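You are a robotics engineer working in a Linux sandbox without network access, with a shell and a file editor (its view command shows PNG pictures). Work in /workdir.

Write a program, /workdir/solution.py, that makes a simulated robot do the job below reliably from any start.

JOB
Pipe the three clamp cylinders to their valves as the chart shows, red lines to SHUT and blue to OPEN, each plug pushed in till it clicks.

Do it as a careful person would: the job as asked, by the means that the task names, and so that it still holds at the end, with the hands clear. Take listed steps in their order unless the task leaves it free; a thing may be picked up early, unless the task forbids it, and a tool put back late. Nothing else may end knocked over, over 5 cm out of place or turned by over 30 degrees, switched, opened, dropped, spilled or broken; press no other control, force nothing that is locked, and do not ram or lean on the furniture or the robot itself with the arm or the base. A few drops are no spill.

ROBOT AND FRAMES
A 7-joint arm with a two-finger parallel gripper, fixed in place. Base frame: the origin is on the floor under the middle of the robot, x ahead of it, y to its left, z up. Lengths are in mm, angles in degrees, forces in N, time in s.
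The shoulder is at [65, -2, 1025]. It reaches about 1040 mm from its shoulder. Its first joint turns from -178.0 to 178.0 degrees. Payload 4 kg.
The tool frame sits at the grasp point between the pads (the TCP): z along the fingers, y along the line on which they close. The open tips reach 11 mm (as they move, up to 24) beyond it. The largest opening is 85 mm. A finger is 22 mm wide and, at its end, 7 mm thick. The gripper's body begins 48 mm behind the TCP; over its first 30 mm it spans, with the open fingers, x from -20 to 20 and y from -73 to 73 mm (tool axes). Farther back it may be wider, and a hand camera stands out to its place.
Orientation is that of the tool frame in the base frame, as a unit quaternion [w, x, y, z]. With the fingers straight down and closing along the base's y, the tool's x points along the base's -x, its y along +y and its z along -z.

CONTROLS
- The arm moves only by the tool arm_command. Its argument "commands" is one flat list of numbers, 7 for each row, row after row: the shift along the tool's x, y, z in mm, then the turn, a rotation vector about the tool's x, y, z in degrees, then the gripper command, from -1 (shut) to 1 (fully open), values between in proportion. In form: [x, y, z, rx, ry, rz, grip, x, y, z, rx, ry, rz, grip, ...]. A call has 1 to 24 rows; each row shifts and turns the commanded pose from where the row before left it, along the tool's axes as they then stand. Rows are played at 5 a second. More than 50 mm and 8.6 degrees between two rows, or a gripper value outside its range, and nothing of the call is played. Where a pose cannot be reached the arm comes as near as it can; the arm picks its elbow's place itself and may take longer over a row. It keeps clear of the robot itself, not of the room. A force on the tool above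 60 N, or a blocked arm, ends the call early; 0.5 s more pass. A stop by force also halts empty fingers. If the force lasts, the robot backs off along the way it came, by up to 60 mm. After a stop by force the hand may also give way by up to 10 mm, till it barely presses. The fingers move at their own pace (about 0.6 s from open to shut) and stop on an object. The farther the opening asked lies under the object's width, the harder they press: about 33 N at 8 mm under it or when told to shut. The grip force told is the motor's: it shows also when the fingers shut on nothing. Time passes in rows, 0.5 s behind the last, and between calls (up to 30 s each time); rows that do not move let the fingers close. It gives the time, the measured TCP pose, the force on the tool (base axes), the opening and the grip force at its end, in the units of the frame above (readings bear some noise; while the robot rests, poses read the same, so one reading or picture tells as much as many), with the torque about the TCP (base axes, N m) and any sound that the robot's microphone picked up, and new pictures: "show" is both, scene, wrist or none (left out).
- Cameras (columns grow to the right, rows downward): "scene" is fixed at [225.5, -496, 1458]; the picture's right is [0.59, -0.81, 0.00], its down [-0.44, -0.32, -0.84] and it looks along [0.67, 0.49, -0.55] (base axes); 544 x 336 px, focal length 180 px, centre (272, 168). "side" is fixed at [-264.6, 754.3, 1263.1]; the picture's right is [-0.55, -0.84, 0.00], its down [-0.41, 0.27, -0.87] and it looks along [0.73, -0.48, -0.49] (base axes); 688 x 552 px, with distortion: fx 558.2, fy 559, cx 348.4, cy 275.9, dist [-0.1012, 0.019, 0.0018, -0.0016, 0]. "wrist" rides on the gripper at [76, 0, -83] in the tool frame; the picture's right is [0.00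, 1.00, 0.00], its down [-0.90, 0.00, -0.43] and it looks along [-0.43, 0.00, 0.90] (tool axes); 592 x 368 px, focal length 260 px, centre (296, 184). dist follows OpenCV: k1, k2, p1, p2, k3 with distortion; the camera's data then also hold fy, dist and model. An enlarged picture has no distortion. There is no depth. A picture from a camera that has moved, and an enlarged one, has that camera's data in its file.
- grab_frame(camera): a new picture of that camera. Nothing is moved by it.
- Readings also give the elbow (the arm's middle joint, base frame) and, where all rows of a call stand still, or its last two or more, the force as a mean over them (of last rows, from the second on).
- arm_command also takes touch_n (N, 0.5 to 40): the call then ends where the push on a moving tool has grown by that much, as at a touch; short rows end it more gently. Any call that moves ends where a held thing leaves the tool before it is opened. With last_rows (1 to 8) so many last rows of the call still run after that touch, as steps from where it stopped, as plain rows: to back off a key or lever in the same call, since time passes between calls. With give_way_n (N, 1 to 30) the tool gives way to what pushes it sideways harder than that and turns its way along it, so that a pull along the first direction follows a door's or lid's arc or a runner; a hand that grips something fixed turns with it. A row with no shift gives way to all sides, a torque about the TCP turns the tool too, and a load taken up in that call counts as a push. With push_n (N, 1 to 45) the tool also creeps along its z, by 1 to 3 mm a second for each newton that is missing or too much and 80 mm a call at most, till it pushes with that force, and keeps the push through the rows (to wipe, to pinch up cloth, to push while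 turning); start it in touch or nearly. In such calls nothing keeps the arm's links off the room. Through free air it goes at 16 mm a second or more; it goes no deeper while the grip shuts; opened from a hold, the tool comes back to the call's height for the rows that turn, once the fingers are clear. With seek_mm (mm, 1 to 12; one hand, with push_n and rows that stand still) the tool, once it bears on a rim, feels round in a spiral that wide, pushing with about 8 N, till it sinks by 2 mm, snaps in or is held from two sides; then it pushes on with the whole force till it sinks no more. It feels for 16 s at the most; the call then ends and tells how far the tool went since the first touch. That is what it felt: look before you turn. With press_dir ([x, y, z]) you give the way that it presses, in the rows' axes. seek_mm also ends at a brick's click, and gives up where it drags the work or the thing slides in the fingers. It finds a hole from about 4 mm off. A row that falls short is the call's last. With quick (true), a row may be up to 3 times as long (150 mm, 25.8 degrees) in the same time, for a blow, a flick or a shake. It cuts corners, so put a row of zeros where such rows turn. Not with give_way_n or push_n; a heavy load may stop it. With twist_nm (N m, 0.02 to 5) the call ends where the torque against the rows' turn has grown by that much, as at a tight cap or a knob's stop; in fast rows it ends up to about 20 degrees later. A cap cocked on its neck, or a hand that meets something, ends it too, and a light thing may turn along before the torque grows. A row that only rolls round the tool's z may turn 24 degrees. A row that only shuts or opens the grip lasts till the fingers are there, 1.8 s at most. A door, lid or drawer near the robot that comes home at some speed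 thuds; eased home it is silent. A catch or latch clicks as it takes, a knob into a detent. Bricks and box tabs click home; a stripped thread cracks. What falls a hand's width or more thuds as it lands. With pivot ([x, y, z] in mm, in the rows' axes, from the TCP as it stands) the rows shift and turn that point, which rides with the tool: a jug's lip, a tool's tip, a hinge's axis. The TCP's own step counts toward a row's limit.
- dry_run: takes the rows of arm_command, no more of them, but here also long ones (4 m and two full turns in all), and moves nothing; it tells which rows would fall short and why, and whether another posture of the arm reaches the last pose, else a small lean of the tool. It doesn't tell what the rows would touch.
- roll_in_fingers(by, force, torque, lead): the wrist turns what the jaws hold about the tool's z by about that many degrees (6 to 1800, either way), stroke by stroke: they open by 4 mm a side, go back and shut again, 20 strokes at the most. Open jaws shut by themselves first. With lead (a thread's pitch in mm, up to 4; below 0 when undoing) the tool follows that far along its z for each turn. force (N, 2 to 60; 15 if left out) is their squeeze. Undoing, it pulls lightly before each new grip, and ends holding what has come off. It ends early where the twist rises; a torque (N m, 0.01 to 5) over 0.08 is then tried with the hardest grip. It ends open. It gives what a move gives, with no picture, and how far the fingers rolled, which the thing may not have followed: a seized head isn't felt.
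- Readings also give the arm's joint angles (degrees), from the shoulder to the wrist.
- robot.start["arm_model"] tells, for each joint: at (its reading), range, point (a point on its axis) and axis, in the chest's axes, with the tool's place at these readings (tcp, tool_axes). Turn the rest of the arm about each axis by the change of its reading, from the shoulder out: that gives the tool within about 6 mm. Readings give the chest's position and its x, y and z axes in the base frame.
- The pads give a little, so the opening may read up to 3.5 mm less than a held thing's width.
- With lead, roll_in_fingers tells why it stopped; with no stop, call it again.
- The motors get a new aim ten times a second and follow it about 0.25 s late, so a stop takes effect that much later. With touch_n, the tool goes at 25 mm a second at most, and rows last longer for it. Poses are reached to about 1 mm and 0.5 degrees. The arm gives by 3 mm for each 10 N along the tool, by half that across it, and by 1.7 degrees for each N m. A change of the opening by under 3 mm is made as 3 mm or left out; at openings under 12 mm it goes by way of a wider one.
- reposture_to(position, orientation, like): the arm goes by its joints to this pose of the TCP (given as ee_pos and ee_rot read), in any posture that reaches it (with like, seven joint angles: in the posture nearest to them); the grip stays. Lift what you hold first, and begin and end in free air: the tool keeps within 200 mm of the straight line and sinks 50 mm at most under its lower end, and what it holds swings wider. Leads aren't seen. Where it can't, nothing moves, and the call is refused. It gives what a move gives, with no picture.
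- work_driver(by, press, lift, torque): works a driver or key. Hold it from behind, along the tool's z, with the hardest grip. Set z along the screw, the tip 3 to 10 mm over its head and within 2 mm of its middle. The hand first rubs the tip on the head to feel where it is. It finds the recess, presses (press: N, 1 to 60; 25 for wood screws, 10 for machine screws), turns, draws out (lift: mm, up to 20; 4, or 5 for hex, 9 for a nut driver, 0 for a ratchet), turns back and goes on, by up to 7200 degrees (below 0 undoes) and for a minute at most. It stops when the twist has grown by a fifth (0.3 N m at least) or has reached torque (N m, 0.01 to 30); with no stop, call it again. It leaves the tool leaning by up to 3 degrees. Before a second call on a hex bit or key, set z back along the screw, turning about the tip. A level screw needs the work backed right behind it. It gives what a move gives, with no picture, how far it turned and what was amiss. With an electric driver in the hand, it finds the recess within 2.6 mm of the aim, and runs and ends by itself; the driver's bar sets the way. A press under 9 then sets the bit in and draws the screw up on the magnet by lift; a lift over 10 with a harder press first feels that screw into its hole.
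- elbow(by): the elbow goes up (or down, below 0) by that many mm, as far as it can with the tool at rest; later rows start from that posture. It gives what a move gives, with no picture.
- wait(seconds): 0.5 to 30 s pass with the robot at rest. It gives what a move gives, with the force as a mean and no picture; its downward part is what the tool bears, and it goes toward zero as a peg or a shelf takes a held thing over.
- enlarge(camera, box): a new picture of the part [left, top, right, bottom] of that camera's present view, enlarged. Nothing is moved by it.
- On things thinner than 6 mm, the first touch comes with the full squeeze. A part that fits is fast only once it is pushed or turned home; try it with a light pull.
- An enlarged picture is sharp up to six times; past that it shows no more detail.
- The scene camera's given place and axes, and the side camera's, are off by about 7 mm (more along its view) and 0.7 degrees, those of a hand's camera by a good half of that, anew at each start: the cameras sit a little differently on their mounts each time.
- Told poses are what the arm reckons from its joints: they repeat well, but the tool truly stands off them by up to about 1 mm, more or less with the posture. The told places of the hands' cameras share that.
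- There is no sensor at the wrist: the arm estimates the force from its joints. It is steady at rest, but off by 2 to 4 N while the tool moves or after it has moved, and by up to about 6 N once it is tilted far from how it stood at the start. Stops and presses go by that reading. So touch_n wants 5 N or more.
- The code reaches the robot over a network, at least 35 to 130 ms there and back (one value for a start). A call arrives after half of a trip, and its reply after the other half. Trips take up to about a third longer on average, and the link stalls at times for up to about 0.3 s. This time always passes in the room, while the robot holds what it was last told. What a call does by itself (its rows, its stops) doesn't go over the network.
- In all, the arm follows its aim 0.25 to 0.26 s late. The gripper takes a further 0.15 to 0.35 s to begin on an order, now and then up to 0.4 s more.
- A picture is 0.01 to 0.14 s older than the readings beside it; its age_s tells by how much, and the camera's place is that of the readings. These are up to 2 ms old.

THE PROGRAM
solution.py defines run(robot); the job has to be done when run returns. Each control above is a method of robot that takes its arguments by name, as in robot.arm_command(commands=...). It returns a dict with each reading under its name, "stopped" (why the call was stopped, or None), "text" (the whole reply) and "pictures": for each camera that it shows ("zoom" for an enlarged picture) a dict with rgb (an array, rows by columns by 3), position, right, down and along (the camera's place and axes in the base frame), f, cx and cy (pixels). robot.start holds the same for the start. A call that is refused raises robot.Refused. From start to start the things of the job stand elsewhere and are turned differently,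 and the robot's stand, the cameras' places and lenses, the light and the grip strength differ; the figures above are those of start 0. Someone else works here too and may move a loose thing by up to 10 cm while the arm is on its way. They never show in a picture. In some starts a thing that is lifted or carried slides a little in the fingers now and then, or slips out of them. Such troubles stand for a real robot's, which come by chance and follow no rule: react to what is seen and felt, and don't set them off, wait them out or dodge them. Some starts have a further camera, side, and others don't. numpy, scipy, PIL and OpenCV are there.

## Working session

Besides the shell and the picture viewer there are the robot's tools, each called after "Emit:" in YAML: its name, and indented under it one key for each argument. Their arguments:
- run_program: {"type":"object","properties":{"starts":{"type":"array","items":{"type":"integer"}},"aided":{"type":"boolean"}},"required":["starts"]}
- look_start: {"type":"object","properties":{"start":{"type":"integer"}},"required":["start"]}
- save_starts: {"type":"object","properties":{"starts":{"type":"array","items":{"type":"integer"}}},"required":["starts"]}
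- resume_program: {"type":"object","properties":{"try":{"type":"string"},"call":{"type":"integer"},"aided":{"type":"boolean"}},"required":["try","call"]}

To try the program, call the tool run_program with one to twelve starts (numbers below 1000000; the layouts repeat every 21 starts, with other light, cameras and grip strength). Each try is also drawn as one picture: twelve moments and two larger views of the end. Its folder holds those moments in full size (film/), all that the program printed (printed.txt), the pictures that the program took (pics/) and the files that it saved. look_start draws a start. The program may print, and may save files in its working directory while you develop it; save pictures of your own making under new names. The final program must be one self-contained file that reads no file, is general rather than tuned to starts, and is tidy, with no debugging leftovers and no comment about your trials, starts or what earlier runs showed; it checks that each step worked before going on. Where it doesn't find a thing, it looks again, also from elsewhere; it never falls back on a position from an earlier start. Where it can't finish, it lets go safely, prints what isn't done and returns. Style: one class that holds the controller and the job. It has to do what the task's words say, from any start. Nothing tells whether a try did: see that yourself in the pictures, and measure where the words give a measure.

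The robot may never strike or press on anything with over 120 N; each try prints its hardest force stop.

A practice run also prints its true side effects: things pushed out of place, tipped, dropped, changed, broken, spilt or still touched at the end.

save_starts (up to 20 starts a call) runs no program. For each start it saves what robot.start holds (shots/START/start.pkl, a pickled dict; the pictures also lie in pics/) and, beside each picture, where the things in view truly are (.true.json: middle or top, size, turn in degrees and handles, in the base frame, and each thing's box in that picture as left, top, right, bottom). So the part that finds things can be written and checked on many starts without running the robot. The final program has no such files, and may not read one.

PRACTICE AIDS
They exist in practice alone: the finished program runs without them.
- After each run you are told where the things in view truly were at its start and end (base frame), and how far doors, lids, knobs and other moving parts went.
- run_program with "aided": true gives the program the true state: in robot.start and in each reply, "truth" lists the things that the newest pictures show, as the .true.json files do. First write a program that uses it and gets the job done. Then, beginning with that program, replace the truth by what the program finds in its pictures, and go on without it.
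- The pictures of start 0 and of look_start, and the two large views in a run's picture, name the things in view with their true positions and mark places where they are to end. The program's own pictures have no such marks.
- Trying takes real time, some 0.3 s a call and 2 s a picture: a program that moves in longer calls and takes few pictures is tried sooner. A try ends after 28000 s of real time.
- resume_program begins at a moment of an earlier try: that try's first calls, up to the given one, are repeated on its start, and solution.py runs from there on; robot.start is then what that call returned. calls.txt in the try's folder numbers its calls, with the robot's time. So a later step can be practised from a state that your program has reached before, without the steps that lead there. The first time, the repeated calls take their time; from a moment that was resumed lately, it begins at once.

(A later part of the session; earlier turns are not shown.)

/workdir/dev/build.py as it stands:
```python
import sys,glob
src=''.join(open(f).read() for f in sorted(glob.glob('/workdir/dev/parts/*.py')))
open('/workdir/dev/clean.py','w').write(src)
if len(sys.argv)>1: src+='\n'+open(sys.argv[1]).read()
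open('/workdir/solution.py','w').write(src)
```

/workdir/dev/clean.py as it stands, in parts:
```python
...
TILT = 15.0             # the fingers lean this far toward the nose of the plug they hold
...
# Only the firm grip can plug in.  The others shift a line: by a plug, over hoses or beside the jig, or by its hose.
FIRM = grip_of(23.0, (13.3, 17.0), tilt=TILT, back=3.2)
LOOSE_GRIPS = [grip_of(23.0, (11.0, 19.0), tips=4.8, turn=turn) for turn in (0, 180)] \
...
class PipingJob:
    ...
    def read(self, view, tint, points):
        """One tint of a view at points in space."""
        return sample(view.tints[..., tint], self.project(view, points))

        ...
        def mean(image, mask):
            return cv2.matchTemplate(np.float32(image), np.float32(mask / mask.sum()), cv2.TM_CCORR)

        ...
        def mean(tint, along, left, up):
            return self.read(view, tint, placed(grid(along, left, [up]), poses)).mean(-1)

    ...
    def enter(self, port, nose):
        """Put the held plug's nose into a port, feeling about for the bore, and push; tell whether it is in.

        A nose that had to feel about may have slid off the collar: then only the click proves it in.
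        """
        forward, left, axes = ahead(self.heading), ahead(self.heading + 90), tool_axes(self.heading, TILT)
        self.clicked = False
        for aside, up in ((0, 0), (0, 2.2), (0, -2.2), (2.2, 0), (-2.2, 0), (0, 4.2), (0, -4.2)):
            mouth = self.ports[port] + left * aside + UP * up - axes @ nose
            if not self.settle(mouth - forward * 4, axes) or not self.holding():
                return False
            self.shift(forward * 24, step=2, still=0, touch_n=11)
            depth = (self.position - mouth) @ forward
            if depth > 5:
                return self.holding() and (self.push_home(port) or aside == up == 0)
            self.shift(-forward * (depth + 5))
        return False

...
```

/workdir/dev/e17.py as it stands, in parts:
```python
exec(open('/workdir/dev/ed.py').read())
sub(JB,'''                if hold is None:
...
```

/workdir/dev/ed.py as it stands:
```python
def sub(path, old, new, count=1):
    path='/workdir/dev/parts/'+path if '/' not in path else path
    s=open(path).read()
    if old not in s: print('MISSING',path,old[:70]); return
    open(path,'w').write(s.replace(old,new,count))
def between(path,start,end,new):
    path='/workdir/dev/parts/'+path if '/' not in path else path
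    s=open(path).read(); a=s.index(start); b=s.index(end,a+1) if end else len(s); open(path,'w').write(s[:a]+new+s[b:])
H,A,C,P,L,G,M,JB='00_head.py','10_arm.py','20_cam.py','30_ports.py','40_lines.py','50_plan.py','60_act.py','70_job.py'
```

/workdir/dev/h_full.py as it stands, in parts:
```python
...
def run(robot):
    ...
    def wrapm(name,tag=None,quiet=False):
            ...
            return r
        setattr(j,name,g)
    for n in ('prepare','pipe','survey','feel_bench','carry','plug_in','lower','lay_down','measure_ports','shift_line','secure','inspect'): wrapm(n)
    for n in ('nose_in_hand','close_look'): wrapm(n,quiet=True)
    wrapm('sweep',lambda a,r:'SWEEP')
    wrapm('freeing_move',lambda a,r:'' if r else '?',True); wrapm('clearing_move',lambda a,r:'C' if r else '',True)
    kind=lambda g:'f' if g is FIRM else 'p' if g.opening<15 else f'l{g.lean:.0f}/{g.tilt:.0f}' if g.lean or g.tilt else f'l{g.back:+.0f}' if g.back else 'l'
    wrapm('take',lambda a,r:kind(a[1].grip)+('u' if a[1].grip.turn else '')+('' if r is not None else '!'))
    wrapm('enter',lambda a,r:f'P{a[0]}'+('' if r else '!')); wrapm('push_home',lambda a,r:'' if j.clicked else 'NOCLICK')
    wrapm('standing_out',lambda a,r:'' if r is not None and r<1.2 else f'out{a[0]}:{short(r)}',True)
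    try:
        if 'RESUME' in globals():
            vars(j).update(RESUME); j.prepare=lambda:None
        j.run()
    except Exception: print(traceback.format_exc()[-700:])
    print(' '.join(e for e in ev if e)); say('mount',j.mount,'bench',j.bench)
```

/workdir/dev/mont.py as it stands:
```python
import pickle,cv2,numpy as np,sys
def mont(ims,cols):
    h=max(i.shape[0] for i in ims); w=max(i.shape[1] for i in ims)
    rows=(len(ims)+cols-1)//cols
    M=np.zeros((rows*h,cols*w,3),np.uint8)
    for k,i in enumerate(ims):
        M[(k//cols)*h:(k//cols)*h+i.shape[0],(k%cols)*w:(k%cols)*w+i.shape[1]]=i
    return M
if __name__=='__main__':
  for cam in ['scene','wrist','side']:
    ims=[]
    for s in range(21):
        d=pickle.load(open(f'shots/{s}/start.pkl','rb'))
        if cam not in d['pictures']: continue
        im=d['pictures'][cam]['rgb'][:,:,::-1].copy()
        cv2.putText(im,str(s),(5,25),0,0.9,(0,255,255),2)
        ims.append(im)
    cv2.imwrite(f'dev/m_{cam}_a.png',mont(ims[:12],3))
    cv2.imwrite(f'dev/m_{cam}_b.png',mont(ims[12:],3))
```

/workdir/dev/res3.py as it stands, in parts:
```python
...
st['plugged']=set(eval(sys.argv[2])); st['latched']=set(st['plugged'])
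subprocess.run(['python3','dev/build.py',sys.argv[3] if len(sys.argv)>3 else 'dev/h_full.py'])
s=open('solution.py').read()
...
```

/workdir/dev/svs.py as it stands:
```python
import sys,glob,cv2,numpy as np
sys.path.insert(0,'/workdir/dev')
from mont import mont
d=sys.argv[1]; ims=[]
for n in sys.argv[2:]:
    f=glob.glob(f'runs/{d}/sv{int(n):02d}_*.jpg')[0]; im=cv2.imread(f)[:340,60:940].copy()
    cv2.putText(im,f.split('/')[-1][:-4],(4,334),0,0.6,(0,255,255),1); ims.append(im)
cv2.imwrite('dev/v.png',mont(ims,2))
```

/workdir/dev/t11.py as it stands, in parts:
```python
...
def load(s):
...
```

Emit:
resume_program:
  try: "036_start54"
  call: 240
  aided: true

```text
start 54: the program ran to its end; ended at 506 s after 24 calls; force stops 0; side effects: none; picture: runs/040_start54/film.png
truly, at the start (base frame, mm): red air line middle [407.0, 215.0, 743.0]; red air plug middle [207.0, 418.0, 747.0], turned 45.0 degrees; red air plug middle [607.0, 11.0, 747.0], turned 45.0 degrees; red air line middle [464.0, 280.0, 743.0]; red air plug middle [256.0, 474.0, 747.0], turned 56.0 degrees; red air plug middle [659.0, 72.0, 747.0], turned 43.0 degrees; red air line middle [501.0, 388.0, 743.0]; red air plug middle [291.0, 581.0, 747.0], turned 52.0 degrees; red air plug middle [709.0, 193.0, 747.0], turned 47.0 degrees; blue air line middle [515.0, 169.0, 743.0]; blue air plug middle [307.0, 364.0, 747.0], turned 47.0 degrees; blue air plug middle [724.0, -25.0, 747.0], turned 47.0 degrees; blue air line middle [538.0, 243.0, 743.0]; blue air plug middle [309.0, 407.0, 747.0], turned 69.0 degrees; blue air plug middle [750.0, 53.0, 747.0], turned 48.0 degrees; blue air line middle [541.0, 322.0, 743.0]
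truly, at the end (base frame, mm): red air line middle [407.0, 215.0, 743.0]; red air plug middle [207.0, 418.0, 747.0], turned 45.0 degrees; red air plug middle [607.0, 11.0, 747.0], turned 45.0 degrees; red air line middle [463.0, 278.0, 743.0]; red air plug middle [234.0, 433.0, 747.0], turned 81.0 degrees; red air plug middle [657.0, 72.0, 747.0], turned 42.0 degrees; red air line middle [513.0, 236.0, 751.0]; red air plug middle [452.0, 470.0, 780.0], turned -45.0 degrees; red air plug middle [707.0, 38.0, 748.0], turned 46.0 degrees; blue air line middle [507.0, 160.0, 743.0]; blue air plug middle [308.0, 363.0, 747.0], turned 41.0 degrees; blue air plug middle [724.0, -25.0, 747.0], turned 47.0 degrees; blue air line middle [538.0, 242.0, 743.0]; blue air plug middle [308.0, 406.0, 747.0], turned 70.0 degrees; blue air plug middle [751.0, 53.0, 747.0], turned 50.0 degrees; blue air line middle [506.0, 241.0, 755.0]
NOCLICK P8!
```

```bash
cd /workdir && cut -c1-130 runs/040_start54/log.txt | sed 's/  */ /g; s/ t [0-9]* J [-0-9 ]*/ /' | grep -v "^ #[0-9]* [23] \[\|line"
```

```text
 > plug_in None task R[ 562 -135 -75]s1.50->8 p0 (#0)
 #1 truth [392.4 -47.9 40.9] 121.0 82 in tool [ 1.4 0.4 20.5]
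 < nose_in_hand [25.5 0.4 27.3]
 > enter 8 [25.5 0.4 27.3] (#1)
 #5 13 11 [392.2 -30.2 59.9] F [ 1. 1. -0.] w 16.1 row 7: F 
 #6 truth [392.4 -23.8 40.9] 121.0 82 in tool [ 1.2 0.3 20. ]
 #9 13 11 [392. -23.6 60.8] F [ 4. 5. -4.] w 16.1 row 10: F 
 #10 truth [391.7 -17.5 41.9] 125.0 84 in tool [ 1.1 -0.2 19.8]
 > push_home 8 (#10)
 #11 13 24 [392.1 -16.8 60.2] F [ 0. -0. -1.] w 16.1 row 13: F 
 #12 14 28 [392.4 -16.7 60.3] F [-2. -3. 2.] w 16.1 row 9: F 
 < push_home False
 < enter False
 #13 7 [392.5 -62.1 89.6] F [ 2. 1. -1.] w 16.1 
 > lay_down FIRM [ 562 -135 -75] (#13)
 #15 16 9.0 [ 553.8 -136.2 37.5] F [ 3. 2. -0.] w 16.1 
 #16 5 7 [ 553.8 -136.6 28.3] F [2. 1. 1.] w 16.1 
 #17 1 [ 553.8 -136.7 28.5] F [ 3. 0. -0.] w 22.9 
 #18 4 [ 554.2 -136.9 73.9] F [ 2. 1. -1.] w 22.9 
 #19 truth [ 557.9 -135.6 7.9] 46.0 81 in tool [-13. -0.2 64.8]
 #20 5 [ 553.6 -136.6 170.2] F [ 2. 2. -2.] w 22.9 
 > survey 0 (#20)
 #21 13 [ 244.4 -198.4 350.8] F [ 2. 0. -1.] w 85.2 
 < survey 
 sv 0 emptied []
 mount [-0.2 -2.5 10.1 0.4 0.4 0.2] bench 740.0
```

```bash
cd /workdir && python3 - <<'E'
import glob,re,numpy as np
off=[];end=[];out=[];tilt=[];W=[]
for f in sorted(glob.glob('runs/02[67]*/log.txt')+glob.glob('runs/03[0-5]*/log.txt')):
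    for b in open(f).read().split('> plug_in')[1:]:
        b=b.split('> survey')[0]
        m=re.search(r'truth \[.*?\] \S+ (\d+) in tool \[(.*?)\]\s+< nose_in_hand',b); e=re.search(r'#\d+ 12 22 \[(.*?)\].*? w (\S+)',b); o=re.search(r'standing_out \d+ (\S+)',b)
        if m and e and o and o[1]!='None':
            x,y,z=map(float,m[2].split())
            if abs(y)<4: off.append(x*.966+z*.259); end.append(float(e[1].split()[1])); out.append(float(o[1])); tilt.append(int(m[1])); W.append(float(e[2]))
P=[2,10,25,50,75,90,98]
for n,v in (('offset',off),('tcp end',end),('out',out),('tilt',tilt)): print(n,len(v),np.percentile(v,P).round(1))
W=np.array(W); tilt=np.array(tilt); print((W>15).mean(),np.abs(tilt-90)[W>15].mean(),np.abs(tilt-90)[W<15].mean())
E
```

```text
offset 248 [6.6 7.1 7.6 8.2 8.7 9.2 9.9]
tcp end 248 [-18.8 -18.1 -17.1 -16.3 -15.6 -15.4 -15.1]
out 248 [-0.3 -0.1  0.1  0.2  0.4  0.6  0.8]
tilt 248 [89. 90. 90. 90. 90. 91. 93.]
0.8830645161290323 0.1917808219178082 1.8275862068965518
```

```bash
cd /workdir && python3 - <<'E'
exec(open('dev/ed.py').read())
sub(H,'tilt=TILT, back=3.2)','tilt=TILT, back=4.5)')
sub(M,'((0, 0), (0, 2.2), (0, -2.2), (2.2, 0), (-2.2, 0), (0, 4.2), (0, -4.2))','((0, 0), (0, 2.2), (0, 4.4), (0, -2.2), (2.2, 0), (-2.2, 0), (0, -4.4))')
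import json,glob
T=json.load(open(glob.glob('shots/0/pics/*wrist*.true.json')[0] if glob.glob('shots/0/pics/*wrist*.true.json') else glob.glob('shots/0/pics/*.true.json')[0]))
T=T if isinstance(T,list) else T.get('things',T)
print(T[:3])
s=open('dev/h_full.py').read()
s=s.replace("wrapm('enter',lambda a,r:f'P{a[0]}'+('' if r else '!'))","wrapm('drawing_move',lambda a,r:'D' if r else '',True); wrapm('enter',lambda a,r:f'P{a[0]}'+('' if r else '!'))")
open('dev/h_full.py','w').write(s)
E
python3 dev/build.py dev/h_full.py
```

```text
[{'name': 'red air line', 'centre': [348.0, 256.0, 743.0], 'corners': [[161.0, 441.0, 747.0], [535.0, 70.0, 747.0], [535.0, 70.0, 747.0], [161.0, 441.0, 747.0]], 'top_z': 748.0, 'box': [217, 116, 359, 248]}, {'name': 'red air plug', 'centre': [146.0, 456.0, 747.0], 'size': [16.0, 14.0, 48.0], 'yaw': 45.0, 'tilt': 90, 'foot_top_z': [736.0, 757.0], 'box': [357, 94, 383, 119]}, {'name': 'red air plug', 'centre': [550.0, 55.0, 747.0], 'size': [16.0, 14.0, 48.0], 'yaw': 45.0, 'tilt': 90, 'foot_top_z': [736.0, 757.0]}]
```

Emit:
run_program:
  starts: [53,95,116,96,117,103,124,89,110,92,113,65]

```text
start 53: the program ran to its end; ended at 736 s after 397 calls; force stops 0; side effects: none; picture: runs/041_start53/film.png
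truly, at the start (base frame, mm): red air line middle [421.0, 182.0, 743.0]; red air plug middle [220.0, 383.0, 747.0], turned 45.0 degrees; red air plug middle [623.0, -20.0, 747.0], turned 45.0 degrees; red air line middle [443.0, 271.0, 743.0]; red air plug middle [252.0, 483.0, 747.0], turned 42.0 degrees; red air plug middle [632.0, 58.0, 747.0], turned 40.0 degrees; red air line middle [517.0, 349.0, 743.0]; red air plug middle [336.0, 569.0, 747.0], turned 39.0 degrees; red air plug middle [697.0, 128.0, 747.0], turned 39.0 degrees; blue air line middle [526.0, 150.0, 743.0]; blue air plug middle [317.0, 344.0, 747.0], turned 46.0 degrees; blue air plug middle [736.0, -42.0, 747.0], turned 49.0 degrees; blue air line middle [487.0, 203.0, 743.0]; blue air plug middle [277.0, 397.0, 747.0], turned 48.0 degrees; blue air plug middle [694.0, 9.0, 747.0], turned 42.0 degrees; blue air line middle [672.0, 226.0, 743.0]
truly, at the end (base frame, mm): red air line middle [522.0, 227.0, 757.0]; red air plug middle [487.0, 435.0, 780.0], turned -45.0 degrees; red air plug middle [713.0, 209.0, 780.0], turned 135.0 degrees; red air line middle [566.0, 189.0, 756.0]; red air plug middle [538.0, 384.0, 780.0], turned -45.0 degrees; red air plug middle [784.0, 138.0, 780.0], turned 135.0 degrees; red air line middle [470.0, 285.0, 756.0]; red air plug middle [436.0, 486.0, 780.0], turned -45.0 degrees; red air plug middle [643.0, 279.0, 780.0], turned 135.0 degrees; blue air line middle [543.0, 204.0, 756.0]; blue air plug middle [513.0, 409.0, 780.0], turned -45.0 degrees; blue air plug middle [739.0, 183.0, 780.0], turned -49.0 degrees; blue air line middle [600.0, 149.0, 757.0]; blue air plug middle [564.0, 358.0, 780.0], turned -43.0 degrees; blue air plug middle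 [810.0, 112.0, 780.0], turned 136.0 degrees; blue air line middle [503.0, 254.0, 758.0]
f P0 f P6 l14/20 f P7 l f P1 f P8 f P2 f P9 l f P3 l f P10 f P4 f P11 f P5

start 95: the program ran to its end; ended at 807 s after 442 calls; force stops 0; side effects: none; picture: runs/041_start95/film.png
truly, at the start (base frame, mm): red air line middle [421.0, 182.0, 743.0]; red air plug middle [220.0, 383.0, 747.0], turned 45.0 degrees; red air plug middle [623.0, -20.0, 747.0], turned 45.0 degrees; red air line middle [443.0, 271.0, 743.0]; red air plug middle [252.0, 483.0, 747.0], turned 42.0 degrees; red air plug middle [632.0, 58.0, 747.0], turned 40.0 degrees; red air line middle [517.0, 349.0, 743.0]; red air plug middle [336.0, 569.0, 747.0], turned 39.0 degrees; red air plug middle [697.0, 128.0, 747.0], turned 39.0 degrees; blue air line middle [526.0, 150.0, 743.0]; blue air plug middle [317.0, 344.0, 747.0], turned 46.0 degrees; blue air plug middle [736.0, -42.0, 747.0], turned 49.0 degrees; blue air line middle [487.0, 203.0, 743.0]; blue air plug middle [277.0, 397.0, 747.0], turned 48.0 degrees; blue air plug middle [694.0, 9.0, 747.0], turned 42.0 degrees; blue air line middle [672.0, 226.0, 743.0]
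truly, at the end (base frame, mm): red air line middle [524.0, 224.0, 756.0]; red air plug middle [487.0, 435.0, 780.0], turned -45.0 degrees; red air plug middle [713.0, 209.0, 780.0], turned 135.0 degrees; red air line middle [565.0, 195.0, 756.0]; red air plug middle [538.0, 384.0, 780.0], turned -45.0 degrees; red air plug middle [784.0, 138.0, 780.0], turned 135.0 degrees; red air line middle [474.0, 281.0, 755.0]; red air plug middle [436.0, 486.0, 780.0], turned -45.0 degrees; red air plug middle [643.0, 279.0, 780.0], turned 136.0 degrees; blue air line middle [547.0, 201.0, 756.0]; blue air plug middle [513.0, 409.0, 780.0], turned -44.0 degrees; blue air plug middle [739.0, 183.0, 780.0], turned 136.0 degrees; blue air line middle [601.0, 148.0, 758.0]; blue air plug middle [564.0, 358.0, 780.0], turned -45.0 degrees; blue air plug middle [810.0, 112.0, 780.0], turned 135.0 degrees; blue air line middle [509.0, 255.0, 758.0]
f P0 f P6 l14/20 f P7 l f P1 f P2 f P8 f P9 l l <slip> l l f P3 l f P10 f P4 f P11 f P5

start 116: the program ran to its end; ended at 763 s after 409 calls; force stops 0; side effects: none; picture: runs/041_start116/film.png
truly, at the start (base frame, mm): red air line middle [421.0, 182.0, 743.0]; red air plug middle [220.0, 383.0, 747.0], turned 45.0 degrees; red air plug middle [623.0, -20.0, 747.0], turned 45.0 degrees; red air line middle [443.0, 271.0, 743.0]; red air plug middle [252.0, 483.0, 747.0], turned 42.0 degrees; red air plug middle [632.0, 58.0, 747.0], turned 40.0 degrees; red air line middle [517.0, 349.0, 743.0]; red air plug middle [336.0, 569.0, 747.0], turned 39.0 degrees; red air plug middle [697.0, 128.0, 747.0], turned 39.0 degrees; blue air line middle [526.0, 150.0, 743.0]; blue air plug middle [317.0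, 344.0, 747.0], turned 46.0 degrees; blue air plug middle [736.0, -42.0, 747.0], turned 49.0 degrees; blue air line middle [487.0, 203.0, 743.0]; blue air plug middle [277.0, 397.0, 747.0], turned 48.0 degrees; blue air plug middle [694.0, 9.0, 747.0], turned 42.0 degrees; blue air line middle [672.0, 226.0, 743.0]
truly, at the end (base frame, mm): red air line middle [520.0, 227.0, 756.0]; red air plug middle [487.0, 435.0, 780.0], turned -45.0 degrees; red air plug middle [713.0, 209.0, 780.0], turned 135.0 degrees; red air line middle [566.0, 188.0, 757.0]; red air plug middle [538.0, 384.0, 780.0], turned -45.0 degrees; red air plug middle [784.0, 138.0, 780.0], turned 137.0 degrees; red air line middle [471.0, 282.0, 755.0]; red air plug middle [436.0, 486.0, 780.0], turned -45.0 degrees; red air plug middle [643.0, 279.0, 780.0], turned 135.0 degrees; blue air line middle [545.0, 202.0, 756.0]; blue air plug middle [513.0, 409.0, 780.0], turned -44.0 degrees; blue air plug middle [739.0, 183.0, 780.0], turned 135.0 degrees; blue air line middle [601.0, 147.0, 758.0]; blue air plug middle [564.0, 358.0, 780.0], turned -44.0 degrees; blue air plug middle [810.0, 112.0, 780.0], turned 135.0 degrees; blue air line middle [499.0, 254.0, 756.0]
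f P0 f P6 l14/20 f P7 l f P1 f P8 f P2 f P9 l l f P3 l f P10 f P4 f P11 f P5

start 96: the program ran to its end; ended at 734 s after 402 calls; force stops 0; side effects: none; picture: runs/041_start96/film.png
truly, at the start (base frame, mm): red air line middle [407.0, 215.0, 743.0]; red air plug middle [207.0, 418.0, 747.0], turned 45.0 degrees; red air plug middle [607.0, 11.0, 747.0], turned 45.0 degrees; red air line middle [464.0, 280.0, 743.0]; red air plug middle [256.0, 474.0, 747.0], turned 56.0 degrees; red air plug middle [659.0, 72.0, 747.0], turned 43.0 degrees; red air line middle [501.0, 388.0, 743.0]; red air plug middle [291.0, 581.0, 747.0], turned 52.0 degrees; red air plug middle [709.0, 193.0, 747.0], turned 47.0 degrees; blue air line middle [515.0, 169.0, 743.0]; blue air plug middle [307.0, 364.0, 747.0], turned 47.0 degrees; blue air plug middle [724.0, -25.0, 747.0], turned 47.0 degrees; blue air line middle [538.0, 243.0, 743.0]; blue air plug middle [309.0, 407.0, 747.0], turned 69.0 degrees; blue air plug middle [750.0, 53.0, 747.0], turned 48.0 degrees; blue air line middle [541.0, 322.0, 743.0]
truly, at the end (base frame, mm): red air line middle [413.0, 321.0, 758.0]; red air plug middle [401.0, 521.0, 780.0], turned -45.0 degrees; red air plug middle [607.0, 315.0, 780.0], turned 135.0 degrees; red air line middle [534.0, 223.0, 755.0]; red air plug middle [503.0, 419.0, 780.0], turned -45.0 degrees; red air plug middle [749.0, 173.0, 780.0], turned 135.0 degrees; red air line middle [497.0, 256.0, 757.0]; red air plug middle [452.0, 470.0, 780.0], turned -45.0 degrees; red air plug middle [678.0, 244.0, 780.0], turned 136.0 degrees; blue air line middle [445.0, 294.0, 757.0]; blue air plug middle [426.0, 496.0, 780.0], turned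 -45.0 degrees; blue air plug middle [633.0, 289.0, 780.0], turned 135.0 degrees; blue air line middle [557.0, 206.0, 755.0]; blue air plug middle [528.0, 394.0, 780.0], turned -46.0 degrees; blue air plug middle [774.0, 148.0, 780.0], turned 136.0 degrees; blue air line middle [511.0, 238.0, 756.0]
l21/0 p f P2 f P8 l14/0 f P9 f P3 f P10 l f P4 f P11 f P5 f P7 f P1 f P6 f P0

start 117: the program ran to its end; ended at 811 s after 432 calls; force stops 0; side effects: none; picture: runs/041_start117/film.png
truly, at the start (base frame, mm): red air line middle [407.0, 215.0, 743.0]; red air plug middle [207.0, 418.0, 747.0], turned 45.0 degrees; red air plug middle [607.0, 11.0, 747.0], turned 45.0 degrees; red air line middle [464.0, 280.0, 743.0]; red air plug middle [256.0, 474.0, 747.0], turned 56.0 degrees; red air plug middle [659.0, 72.0, 747.0], turned 43.0 degrees; red air line middle [501.0, 388.0, 743.0]; red air plug middle [291.0, 581.0, 747.0], turned 52.0 degrees; red air plug middle [709.0, 193.0, 747.0], turned 47.0 degrees; blue air line middle [515.0, 169.0, 743.0]; blue air plug middle [307.0, 364.0, 747.0], turned 47.0 degrees; blue air plug middle [724.0, -25.0, 747.0], turned 47.0 degrees; blue air line middle [538.0, 243.0, 743.0]; blue air plug middle [309.0, 407.0, 747.0], turned 69.0 degrees; blue air plug middle [750.0, 53.0, 747.0], turned 48.0 degrees; blue air line middle [541.0, 322.0, 743.0]
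truly, at the end (base frame, mm): red air line middle [414.0, 321.0, 757.0]; red air plug middle [401.0, 521.0, 780.0], turned -45.0 degrees; red air plug middle [607.0, 315.0, 780.0], turned 137.0 degrees; red air line middle [534.0, 221.0, 755.0]; red air plug middle [503.0, 419.0, 780.0], turned -45.0 degrees; red air plug middle [749.0, 173.0, 780.0], turned 135.0 degrees; red air line middle [496.0, 257.0, 757.0]; red air plug middle [452.0, 470.0, 780.0], turned -45.0 degrees; red air plug middle [678.0, 244.0, 780.0], turned 135.0 degrees; blue air line middle [445.0, 294.0, 757.0]; blue air plug middle [426.0, 496.0, 780.0], turned -45.0 degrees; blue air plug middle [633.0, 289.0, 780.0], turned 135.0 degrees; blue air line middle [559.0, 201.0, 755.0]; blue air plug middle [528.0, 394.0, 780.0], turned -45.0 degrees; blue air plug middle [774.0, 148.0, 780.0], turned 137.0 degrees; blue air line middle [512.0, 239.0, 755.0]
l21/0 p f P2 f P8 l14/0 f P9 f P3 f P10 l14/0 f P4 f P11 l0/20! l14/20! l0/32 f P5 f P7 f P1 f P6 f P0

start 103: the program ran to its end; ended at 805 s after 424 calls; force stops 0; side effects: none; picture: runs/041_start103/film.png
truly, at the start (base frame, mm): red air line middle [231.0, 250.0, 743.0]; red air plug middle [45.0, 466.0, 747.0], turned 41.0 degrees; red air plug middle [417.0, 33.0, 747.0], turned 41.0 degrees; red air line middle [335.0, 233.0, 743.0]; red air plug middle [125.0, 426.0, 747.0], turned 47.0 degrees; red air plug middle [545.0, 40.0, 747.0], turned 47.0 degrees; red air line middle [423.0, 236.0, 743.0]; red air plug middle [220.0, 436.0, 747.0], turned 45.0 degrees; red air plug middle [626.0, 36.0, 747.0], turned 45.0 degrees; blue air line middle [297.0, 207.0, 744.0]; blue air plug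 middle [63.0, 358.0, 747.0], turned 76.0 degrees; blue air plug middle [506.0, 14.0, 747.0], turned 47.0 degrees; blue air line middle [394.0, 331.0, 743.0]; blue air plug middle [209.0, 544.0, 747.0], turned 48.0 degrees; blue air plug middle [607.0, 153.0, 747.0], turned 62.0 degrees; blue air line middle [501.0, 241.0, 744.0]
truly, at the end (base frame, mm): red air line middle [307.0, 286.0, 759.0]; red air plug middle [295.0, 486.0, 780.0], turned -45.0 degrees; red air plug middle [501.0, 279.0, 780.0], turned 135.0 degrees; red air line middle [368.0, 234.0, 756.0]; red air plug middle [346.0, 435.0, 780.0], turned -45.0 degrees; red air plug middle [572.0, 209.0, 780.0], turned 135.0 degrees; red air line middle [429.0, 180.0, 756.0]; red air plug middle [397.0, 384.0, 780.0], turned -45.0 degrees; red air plug middle [643.0, 138.0, 780.0], turned 135.0 degrees; blue air line middle [457.0, 150.0, 757.0]; blue air plug middle [422.0, 358.0, 780.0], turned -43.0 degrees; blue air plug middle [668.0, 112.0, 780.0], turned 134.0 degrees; blue air line middle [326.0, 271.0, 754.0]; blue air plug middle [320.0, 460.0, 780.0], turned -44.0 degrees; blue air plug middle [527.0, 254.0, 780.0], turned 136.0 degrees; blue air line middle [407.0, 197.0, 757.0]
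? ? l p pu f P7 f P1 f P3 f P9 f P10 l0/32 l0/20u f P4 f P2 f P8 f P0 f P6 f P11 f P5

start 124: the program ran to its end; ended at 787 s after 422 calls; force stops 0; side effects: none; picture: runs/041_start124/film.png
truly, at the start (base frame, mm): red air line middle [231.0, 250.0, 743.0]; red air plug middle [45.0, 466.0, 747.0], turned 41.0 degrees; red air plug middle [417.0, 33.0, 747.0], turned 41.0 degrees; red air line middle [335.0, 233.0, 743.0]; red air plug middle [125.0, 426.0, 747.0], turned 47.0 degrees; red air plug middle [545.0, 40.0, 747.0], turned 47.0 degrees; red air line middle [423.0, 236.0, 743.0]; red air plug middle [220.0, 436.0, 747.0], turned 45.0 degrees; red air plug middle [626.0, 36.0, 747.0], turned 45.0 degrees; blue air line middle [297.0, 207.0, 744.0]; blue air plug middle [63.0, 358.0, 747.0], turned 76.0 degrees; blue air plug middle [506.0, 14.0, 747.0], turned 47.0 degrees; blue air line middle [394.0, 331.0, 743.0]; blue air plug middle [209.0, 544.0, 747.0], turned 48.0 degrees; blue air plug middle [607.0, 153.0, 747.0], turned 62.0 degrees; blue air line middle [501.0, 241.0, 744.0]
truly, at the end (base frame, mm): red air line middle [369.0, 234.0, 760.0]; red air plug middle [346.0, 435.0, 780.0], turned -45.0 degrees; red air plug middle [572.0, 209.0, 780.0], turned 135.0 degrees; red air line middle [426.0, 182.0, 759.0]; red air plug middle [397.0, 384.0, 780.0], turned -45.0 degrees; red air plug middle [643.0, 138.0, 780.0], turned 135.0 degrees; red air line middle [334.0, 276.0, 757.0]; red air plug middle [295.0, 486.0, 780.0], turned -45.0 degrees; red air plug middle [501.0, 279.0, 780.0], turned 135.0 degrees; blue air line middle [451.0, 166.0, 761.0]; blue air plug middle [422.0, 359.0, 780.0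], turned -45.0 degrees; blue air plug middle [668.0, 112.0, 780.0], turned 135.0 degrees; blue air line middle [333.0, 272.0, 754.0]; blue air plug middle [320.0, 460.0, 780.0], turned -45.0 degrees; blue air plug middle [527.0, 254.0, 780.0], turned 135.0 degrees; blue air line middle [415.0, 194.0, 755.0]
? ? l p pu f P7 f P1 f P0 l l+17 f P6 f P3 f P9 f P2 f P8 f P10 f P4 f P11 f P5

start 89: the program ran to its end; ended at 770 s after 410 calls; force stops 0; side effects: none; picture: runs/041_start89/film.png
truly, at the start (base frame, mm): red air line middle [436.0, 193.0, 743.0]; red air plug middle [241.0, 401.0, 747.0], turned 43.0 degrees; red air plug middle [631.0, -15.0, 747.0], turned 43.0 degrees; red air line middle [540.0, 176.0, 743.0]; red air plug middle [338.0, 377.0, 747.0], turned 45.0 degrees; red air plug middle [742.0, -25.0, 747.0], turned 45.0 degrees; red air line middle [505.0, 341.0, 744.0]; red air plug middle [307.0, 545.0, 747.0], turned 43.0 degrees; red air plug middle [723.0, 159.0, 747.0], turned 55.0 degrees; blue air line middle [505.0, 156.0, 743.0]; blue air plug middle [302.0, 357.0, 747.0], turned 45.0 degrees; blue air plug middle [709.0, -43.0, 747.0], turned 45.0 degrees; blue air line middle [634.0, 175.0, 743.0]; blue air plug middle [412.0, 353.0, 747.0], turned 51.0 degrees; blue air plug middle [856.0, -4.0, 747.0], turned 50.0 degrees; blue air line middle [588.0, 260.0, 744.0]
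truly, at the end (base frame, mm): red air line middle [575.0, 175.0, 757.0]; red air plug middle [538.0, 384.0, 780.0], turned -44.0 degrees; red air plug middle [784.0, 138.0, 780.0], turned 136.0 degrees; red air line middle [510.0, 234.0, 757.0]; red air plug middle [487.0, 435.0, 780.0], turned -45.0 degrees; red air plug middle [713.0, 209.0, 780.0], turned 135.0 degrees; red air line middle [449.0, 301.0, 756.0]; red air plug middle [436.0, 486.0, 780.0], turned -45.0 degrees; red air plug middle [643.0, 279.0, 780.0], turned 136.0 degrees; blue air line middle [540.0, 206.0, 757.0]; blue air plug middle [513.0, 409.0, 780.0], turned -45.0 degrees; blue air plug middle [739.0, 183.0, 780.0], turned 135.0 degrees; blue air line middle [600.0, 148.0, 758.0]; blue air plug middle [564.0, 358.0, 780.0], turned -44.0 degrees; blue air plug middle [810.0, 112.0, 780.0], turned 136.0 degrees; blue air line middle [474.0, 268.0, 755.0]
p l14/0 f P6 f P0 l f P7 f P1 f P8 f P2 f P4 f P10 f P9 f P3 l21/0 f P11 l f P5

start 110: the program ran to its end; ended at 809 s after 428 calls; force stops 0; side effects: none; picture: runs/041_start110/film.png
truly, at the start (base frame, mm): red air line middle [436.0, 193.0, 743.0]; red air plug middle [241.0, 401.0, 747.0], turned 43.0 degrees; red air plug middle [631.0, -15.0, 747.0], turned 43.0 degrees; red air line middle [540.0, 176.0, 743.0]; red air plug middle [338.0, 377.0, 747.0], turned 45.0 degrees; red air plug middle [742.0, -25.0, 747.0], turned 45.0 degrees; red air line middle [505.0, 341.0, 744.0]; red air plug middle [307.0, 545.0, 747.0], turned 43.0 degrees; red air plug middle [723.0, 159.0, 747.0], turned 55.0 degrees; blue air line middle [505.0, 156.0, 743.0]; blue air plug middle [302.0, 357.0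, 747.0], turned 45.0 degrees; blue air plug middle [709.0, -43.0, 747.0], turned 45.0 degrees; blue air line middle [634.0, 175.0, 743.0]; blue air plug middle [412.0, 353.0, 747.0], turned 51.0 degrees; blue air plug middle [856.0, -4.0, 747.0], turned 50.0 degrees; blue air line middle [588.0, 260.0, 744.0]
truly, at the end (base frame, mm): red air line middle [572.0, 177.0, 759.0]; red air plug middle [538.0, 384.0, 780.0], turned -45.0 degrees; red air plug middle [784.0, 138.0, 780.0], turned 135.0 degrees; red air line middle [513.0, 231.0, 757.0]; red air plug middle [487.0, 435.0, 780.0], turned -45.0 degrees; red air plug middle [713.0, 209.0, 780.0], turned 135.0 degrees; red air line middle [450.0, 301.0, 756.0]; red air plug middle [436.0, 486.0, 780.0], turned -45.0 degrees; red air plug middle [643.0, 279.0, 780.0], turned 135.0 degrees; blue air line middle [601.0, 148.0, 758.0]; blue air plug middle [564.0, 359.0, 780.0], turned -45.0 degrees; blue air plug middle [810.0, 112.0, 780.0], turned 136.0 degrees; blue air line middle [542.0, 205.0, 756.0]; blue air plug middle [513.0, 409.0, 780.0], turned -45.0 degrees; blue air plug middle [739.0, 183.0, 780.0], turned 135.0 degrees; blue air line middle [473.0, 272.0, 755.0]
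p l14/0 f P6 f P0 l f P7 l f P1 f P8 f P2 l21/0 f P9 l f P3 f P4 f P10 f P11 f P5

start 92: the program ran to its end; ended at 914 s after 471 calls; force stops 0; side effects: none; picture: runs/041_start92/film.png
truly, at the start (base frame, mm): red air line middle [363.0, 170.0, 743.0]; red air plug middle [168.0, 378.0, 747.0], turned 43.0 degrees; red air plug middle [558.0, -38.0, 747.0], turned 43.0 degrees; red air line middle [380.0, 292.0, 743.0]; red air plug middle [190.0, 504.0, 747.0], turned 42.0 degrees; red air plug middle [570.0, 80.0, 747.0], turned 42.0 degrees; red air line middle [472.0, 383.0, 743.0]; red air plug middle [287.0, 599.0, 747.0], turned 37.0 degrees; red air plug middle [661.0, 169.0, 747.0], turned 41.0 degrees; blue air line middle [463.0, 146.0, 743.0]; blue air plug middle [253.0, 339.0, 747.0], turned 47.0 degrees; blue air plug middle [673.0, -47.0, 747.0], turned 47.0 degrees; blue air line middle [554.0, 173.0, 743.0]; blue air plug middle [346.0, 368.0, 747.0], turned 47.0 degrees; blue air plug middle [762.0, -22.0, 747.0], turned 47.0 degrees; blue air line middle [513.0, 263.0, 743.0]
truly, at the end (base frame, mm): red air line middle [377.0, 287.0, 758.0]; red air plug middle [366.0, 486.0, 780.0], turned -45.0 degrees; red air plug middle [572.0, 279.0, 780.0], turned 135.0 degrees; red air line middle [437.0, 248.0, 760.0]; red air plug middle [416.0, 435.0, 780.0], turned -44.0 degrees; red air plug middle [643.0, 209.0, 780.0], turned 135.0 degrees; red air line middle [501.0, 178.0, 755.0]; red air plug middle [467.0, 384.0, 780.0], turned -44.0 degrees; red air plug middle [713.0, 138.0, 780.0], turned 135.0 degrees; blue air line middle [531.0, 151.0, 758.0]; blue air plug middle [493.0, 358.0, 780.0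], turned -45.0 degrees; blue air plug middle [739.0, 112.0, 780.0], turned 135.0 degrees; blue air line middle [439.0, 254.0, 754.0]; blue air plug middle [391.0, 460.0, 780.0], turned -44.0 degrees; blue air plug middle [598.0, 254.0, 780.0], turned 135.0 degrees; blue air line middle [476.0, 210.0, 755.0]
l21/0 f P3 f P9 f P1 f P7 f <slip> f P2 l+17 <slip> f P8 f <slip> f P10 ? f P5 ? f P11 ? f P6 ? f P0 ? pu l <slip> l <slip> ? C p l f P4

start 113: the program ran to its end; ended at 708 s after 380 calls; force stops 0; side effects: none; picture: runs/041_start113/film.png
truly, at the start (base frame, mm): red air line middle [363.0, 170.0, 743.0]; red air plug middle [168.0, 378.0, 747.0], turned 43.0 degrees; red air plug middle [558.0, -38.0, 747.0], turned 43.0 degrees; red air line middle [380.0, 292.0, 743.0]; red air plug middle [190.0, 504.0, 747.0], turned 42.0 degrees; red air plug middle [570.0, 80.0, 747.0], turned 42.0 degrees; red air line middle [472.0, 383.0, 743.0]; red air plug middle [287.0, 599.0, 747.0], turned 37.0 degrees; red air plug middle [661.0, 169.0, 747.0], turned 41.0 degrees; blue air line middle [463.0, 146.0, 743.0]; blue air plug middle [253.0, 339.0, 747.0], turned 47.0 degrees; blue air plug middle [673.0, -47.0, 747.0], turned 47.0 degrees; blue air line middle [554.0, 173.0, 743.0]; blue air plug middle [346.0, 368.0, 747.0], turned 47.0 degrees; blue air plug middle [762.0, -22.0, 747.0], turned 47.0 degrees; blue air line middle [513.0, 263.0, 743.0]
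truly, at the end (base frame, mm): red air line middle [380.0, 285.0, 757.0]; red air plug middle [366.0, 486.0, 780.0], turned -45.0 degrees; red air plug middle [572.0, 279.0, 780.0], turned 135.0 degrees; red air line middle [451.0, 232.0, 758.0]; red air plug middle [416.0, 435.0, 780.0], turned -44.0 degrees; red air plug middle [643.0, 209.0, 780.0], turned -45.0 degrees; red air line middle [497.0, 189.0, 757.0]; red air plug middle [467.0, 384.0, 780.0], turned -45.0 degrees; red air plug middle [713.0, 138.0, 780.0], turned 135.0 degrees; blue air line middle [530.0, 148.0, 759.0]; blue air plug middle [493.0, 359.0, 780.0], turned -45.0 degrees; blue air plug middle [739.0, 112.0, 780.0], turned 135.0 degrees; blue air line middle [439.0, 252.0, 755.0]; blue air plug middle [391.0, 460.0, 780.0], turned -45.0 degrees; blue air plug middle [598.0, 254.0, 780.0], turned 135.0 degrees; blue air line middle [470.0, 212.0, 753.0]
l21/0 f P3 f P9 f P1 f P7 f P2 l+17 f P8 f P10 l21/0 f P4 f P6 f P0 f P11 f P5

start 65: the program ran to its end; ended at 767 s after 406 calls; force stops 0; side effects: none; picture: runs/041_start65/film.png
truly, at the start (base frame, mm): red air line middle [387.0, 109.0, 743.0]; red air plug middle [206.0, 328.0, 747.0], turned 38.0 degrees; red air plug middle [565.0, -107.0, 747.0], turned 52.0 degrees; red air line middle [474.0, 92.0, 744.0]; red air plug middle [274.0, 288.0, 747.0], turned 48.0 degrees; red air plug middle [685.0, -90.0, 747.0], turned 34.0 degrees; red air line middle [541.0, 150.0, 743.0]; red air plug middle [337.0, 349.0, 747.0], turned 46.0 degrees; red air plug middle [744.0, -50.0, 747.0], turned 46.0 degrees; blue air line middle [444.0, 54.0, 744.0]; blue air plug middle [232.0, 242.0, 747.0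], turned 47.0 degrees; blue air plug middle [648.0, -143.0, 747.0], turned 43.0 degrees; blue air line middle [546.0, 35.0, 743.0]; blue air plug middle [365.0, 249.0, 747.0], turned 44.0 degrees; blue air plug middle [727.0, -179.0, 747.0], turned 42.0 degrees; blue air line middle [667.0, 106.0, 743.0]
truly, at the end (base frame, mm): red air line middle [572.0, 39.0, 759.0]; red air plug middle [538.0, 243.0, 780.0], turned -45.0 degrees; red air plug middle [784.0, -4.0, 780.0], turned 135.0 degrees; red air line middle [473.0, 135.0, 758.0]; red air plug middle [436.0, 344.0, 780.0], turned -45.0 degrees; red air plug middle [643.0, 138.0, 780.0], turned 135.0 degrees; red air line middle [506.0, 105.0, 757.0]; red air plug middle [487.0, 293.0, 780.0], turned -45.0 degrees; red air plug middle [713.0, 67.0, 780.0], turned 136.0 degrees; blue air line middle [593.0, 20.0, 758.0]; blue air plug middle [564.0, 217.0, 780.0], turned -45.0 degrees; blue air plug middle [810.0, -29.0, 780.0], turned 135.0 degrees; blue air line middle [491.0, 114.0, 755.0]; blue air plug middle [462.0, 319.0, 780.0], turned -45.0 degrees; blue air plug middle [668.0, 112.0, 780.0], turned -49.0 degrees; blue air line middle [531.0, 77.0, 757.0]
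l21/0u ? f P8 f P2 p f P9 f P3 f P1 f P7 f P0 f <slip> l f P6 f P4 f P10 f P11 f <slip> f P5
```

```bash
cd /workdir && grep -E "^ +sv |> (sweep|shift_line|plug_in)|left the" runs/041_start92/log.txt | cut -c1-125 | sed 's/  */ /g' | tail -36; python3 dev/svs.py 041_start92 12 13 14 18 19 20 21 22
```

```text
 #140 24 18.0 [ -25.9 -112.8 90.8] F [-1. 1. 1.] w 0.0 t 290 J 25 -21 24 -1 row 16: the held thing left the tool; the 
 sv 7 emptied []
 > plug_in task R[-102 -93 40]s1.58->2 p201 (#146)
 sv 8 emptied []
 > shift_line move g(t0 l0 u0 o20 b17)@[ 433 -154 -88] to [ 416 -209 -88] rest [ 420 -211 -104] w28 (#168)
 #177 6 7 [ 396.9 -209. 37.4] F [ 0. -0. 2.] w 0.0 t 364 J 51 -50 50 -8 row 4: the held thing left the tool; the comma
 sv 9 emptied []
 > plug_in task R[ 418 -211 -107]s1.50->8 p-904 (#184)
 sv 10 emptied []
 > plug_in task R[ 459 -134 -77]s1.54->10 p145 (#205)
 #215 21 18.0 [ 441.4 -134.2 71.8] F [ 0. 1. -0.] w 0.0 t 438 J 9 9 32 -56 row 3: the held thing left the tool; the com
 sv 11 emptied []
 > plug_in task R[ 466 -130 -90]s1.53->10 p138 (#220)
 sv 12 emptied []
 > plug_in task B[ 24 -202 91]s1.51->5 p200 (#242)
 sv 13 emptied []
 > plug_in task B[ 595 -169 -88]s1.48->11 p-891 (#263)
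 sv 14 emptied []
 > plug_in task R[ 507 -244 -91]s1.45->6 p787 (#284)
 sv 15 emptied []
 > plug_in task R[ -65 -224 79]s1.50->0 p-853 (#308)
 sv 16 emptied []
 > shift_line move g(t8 l0 u180 o14 b0)@[150 -71 74] to [ 225 -201 94] rest [ 91 -99 41] w-4 (#330)
 sv 17 emptied []
 > shift_line move g(t0 l0 u0 o23 b0)@[ 92 -101 46] to [143 -74 46] rest [141 -71 27] w30 (#347)
 #354 2 [ 93.6 -102.2 45.3] F [1. 2. 1.] w 0.0 t 728 J 16 -16 39 59 row 2: the held thing left the tool; the commanded
 sv 18 emptied []
 > shift_line move g(t0 l0 u0 o23 b0)@[ 90 -99 45] to [115 -95 45] rest [113 -94 39] w29 (#362)
 #370 2 [ 92.3 -98.7 45. ] F [ 0. 1. -0.] w 0.0 t 754 J 15 -16 39 54 row 2: the held thing left the tool; the commanded
 sv 19 emptied []
 > shift_line move g(t8 l0 u0 o14 b0)@[ 108 -156 66] to [ 76 -133 66] rest [ 84 -106 51] w31 (#378)
 sv 20 emptied []
 > shift_line move g(t0 l0 u0 o23 b0)@[ 85 -103 53] to [ 66 -211 33] rest [ 55 -220 72] w24 (#395)
 sv 21 emptied []
 > plug_in task R[ 50 -201 70]s1.55->4 p-896 (#413)
 sv 22 emptied []
```

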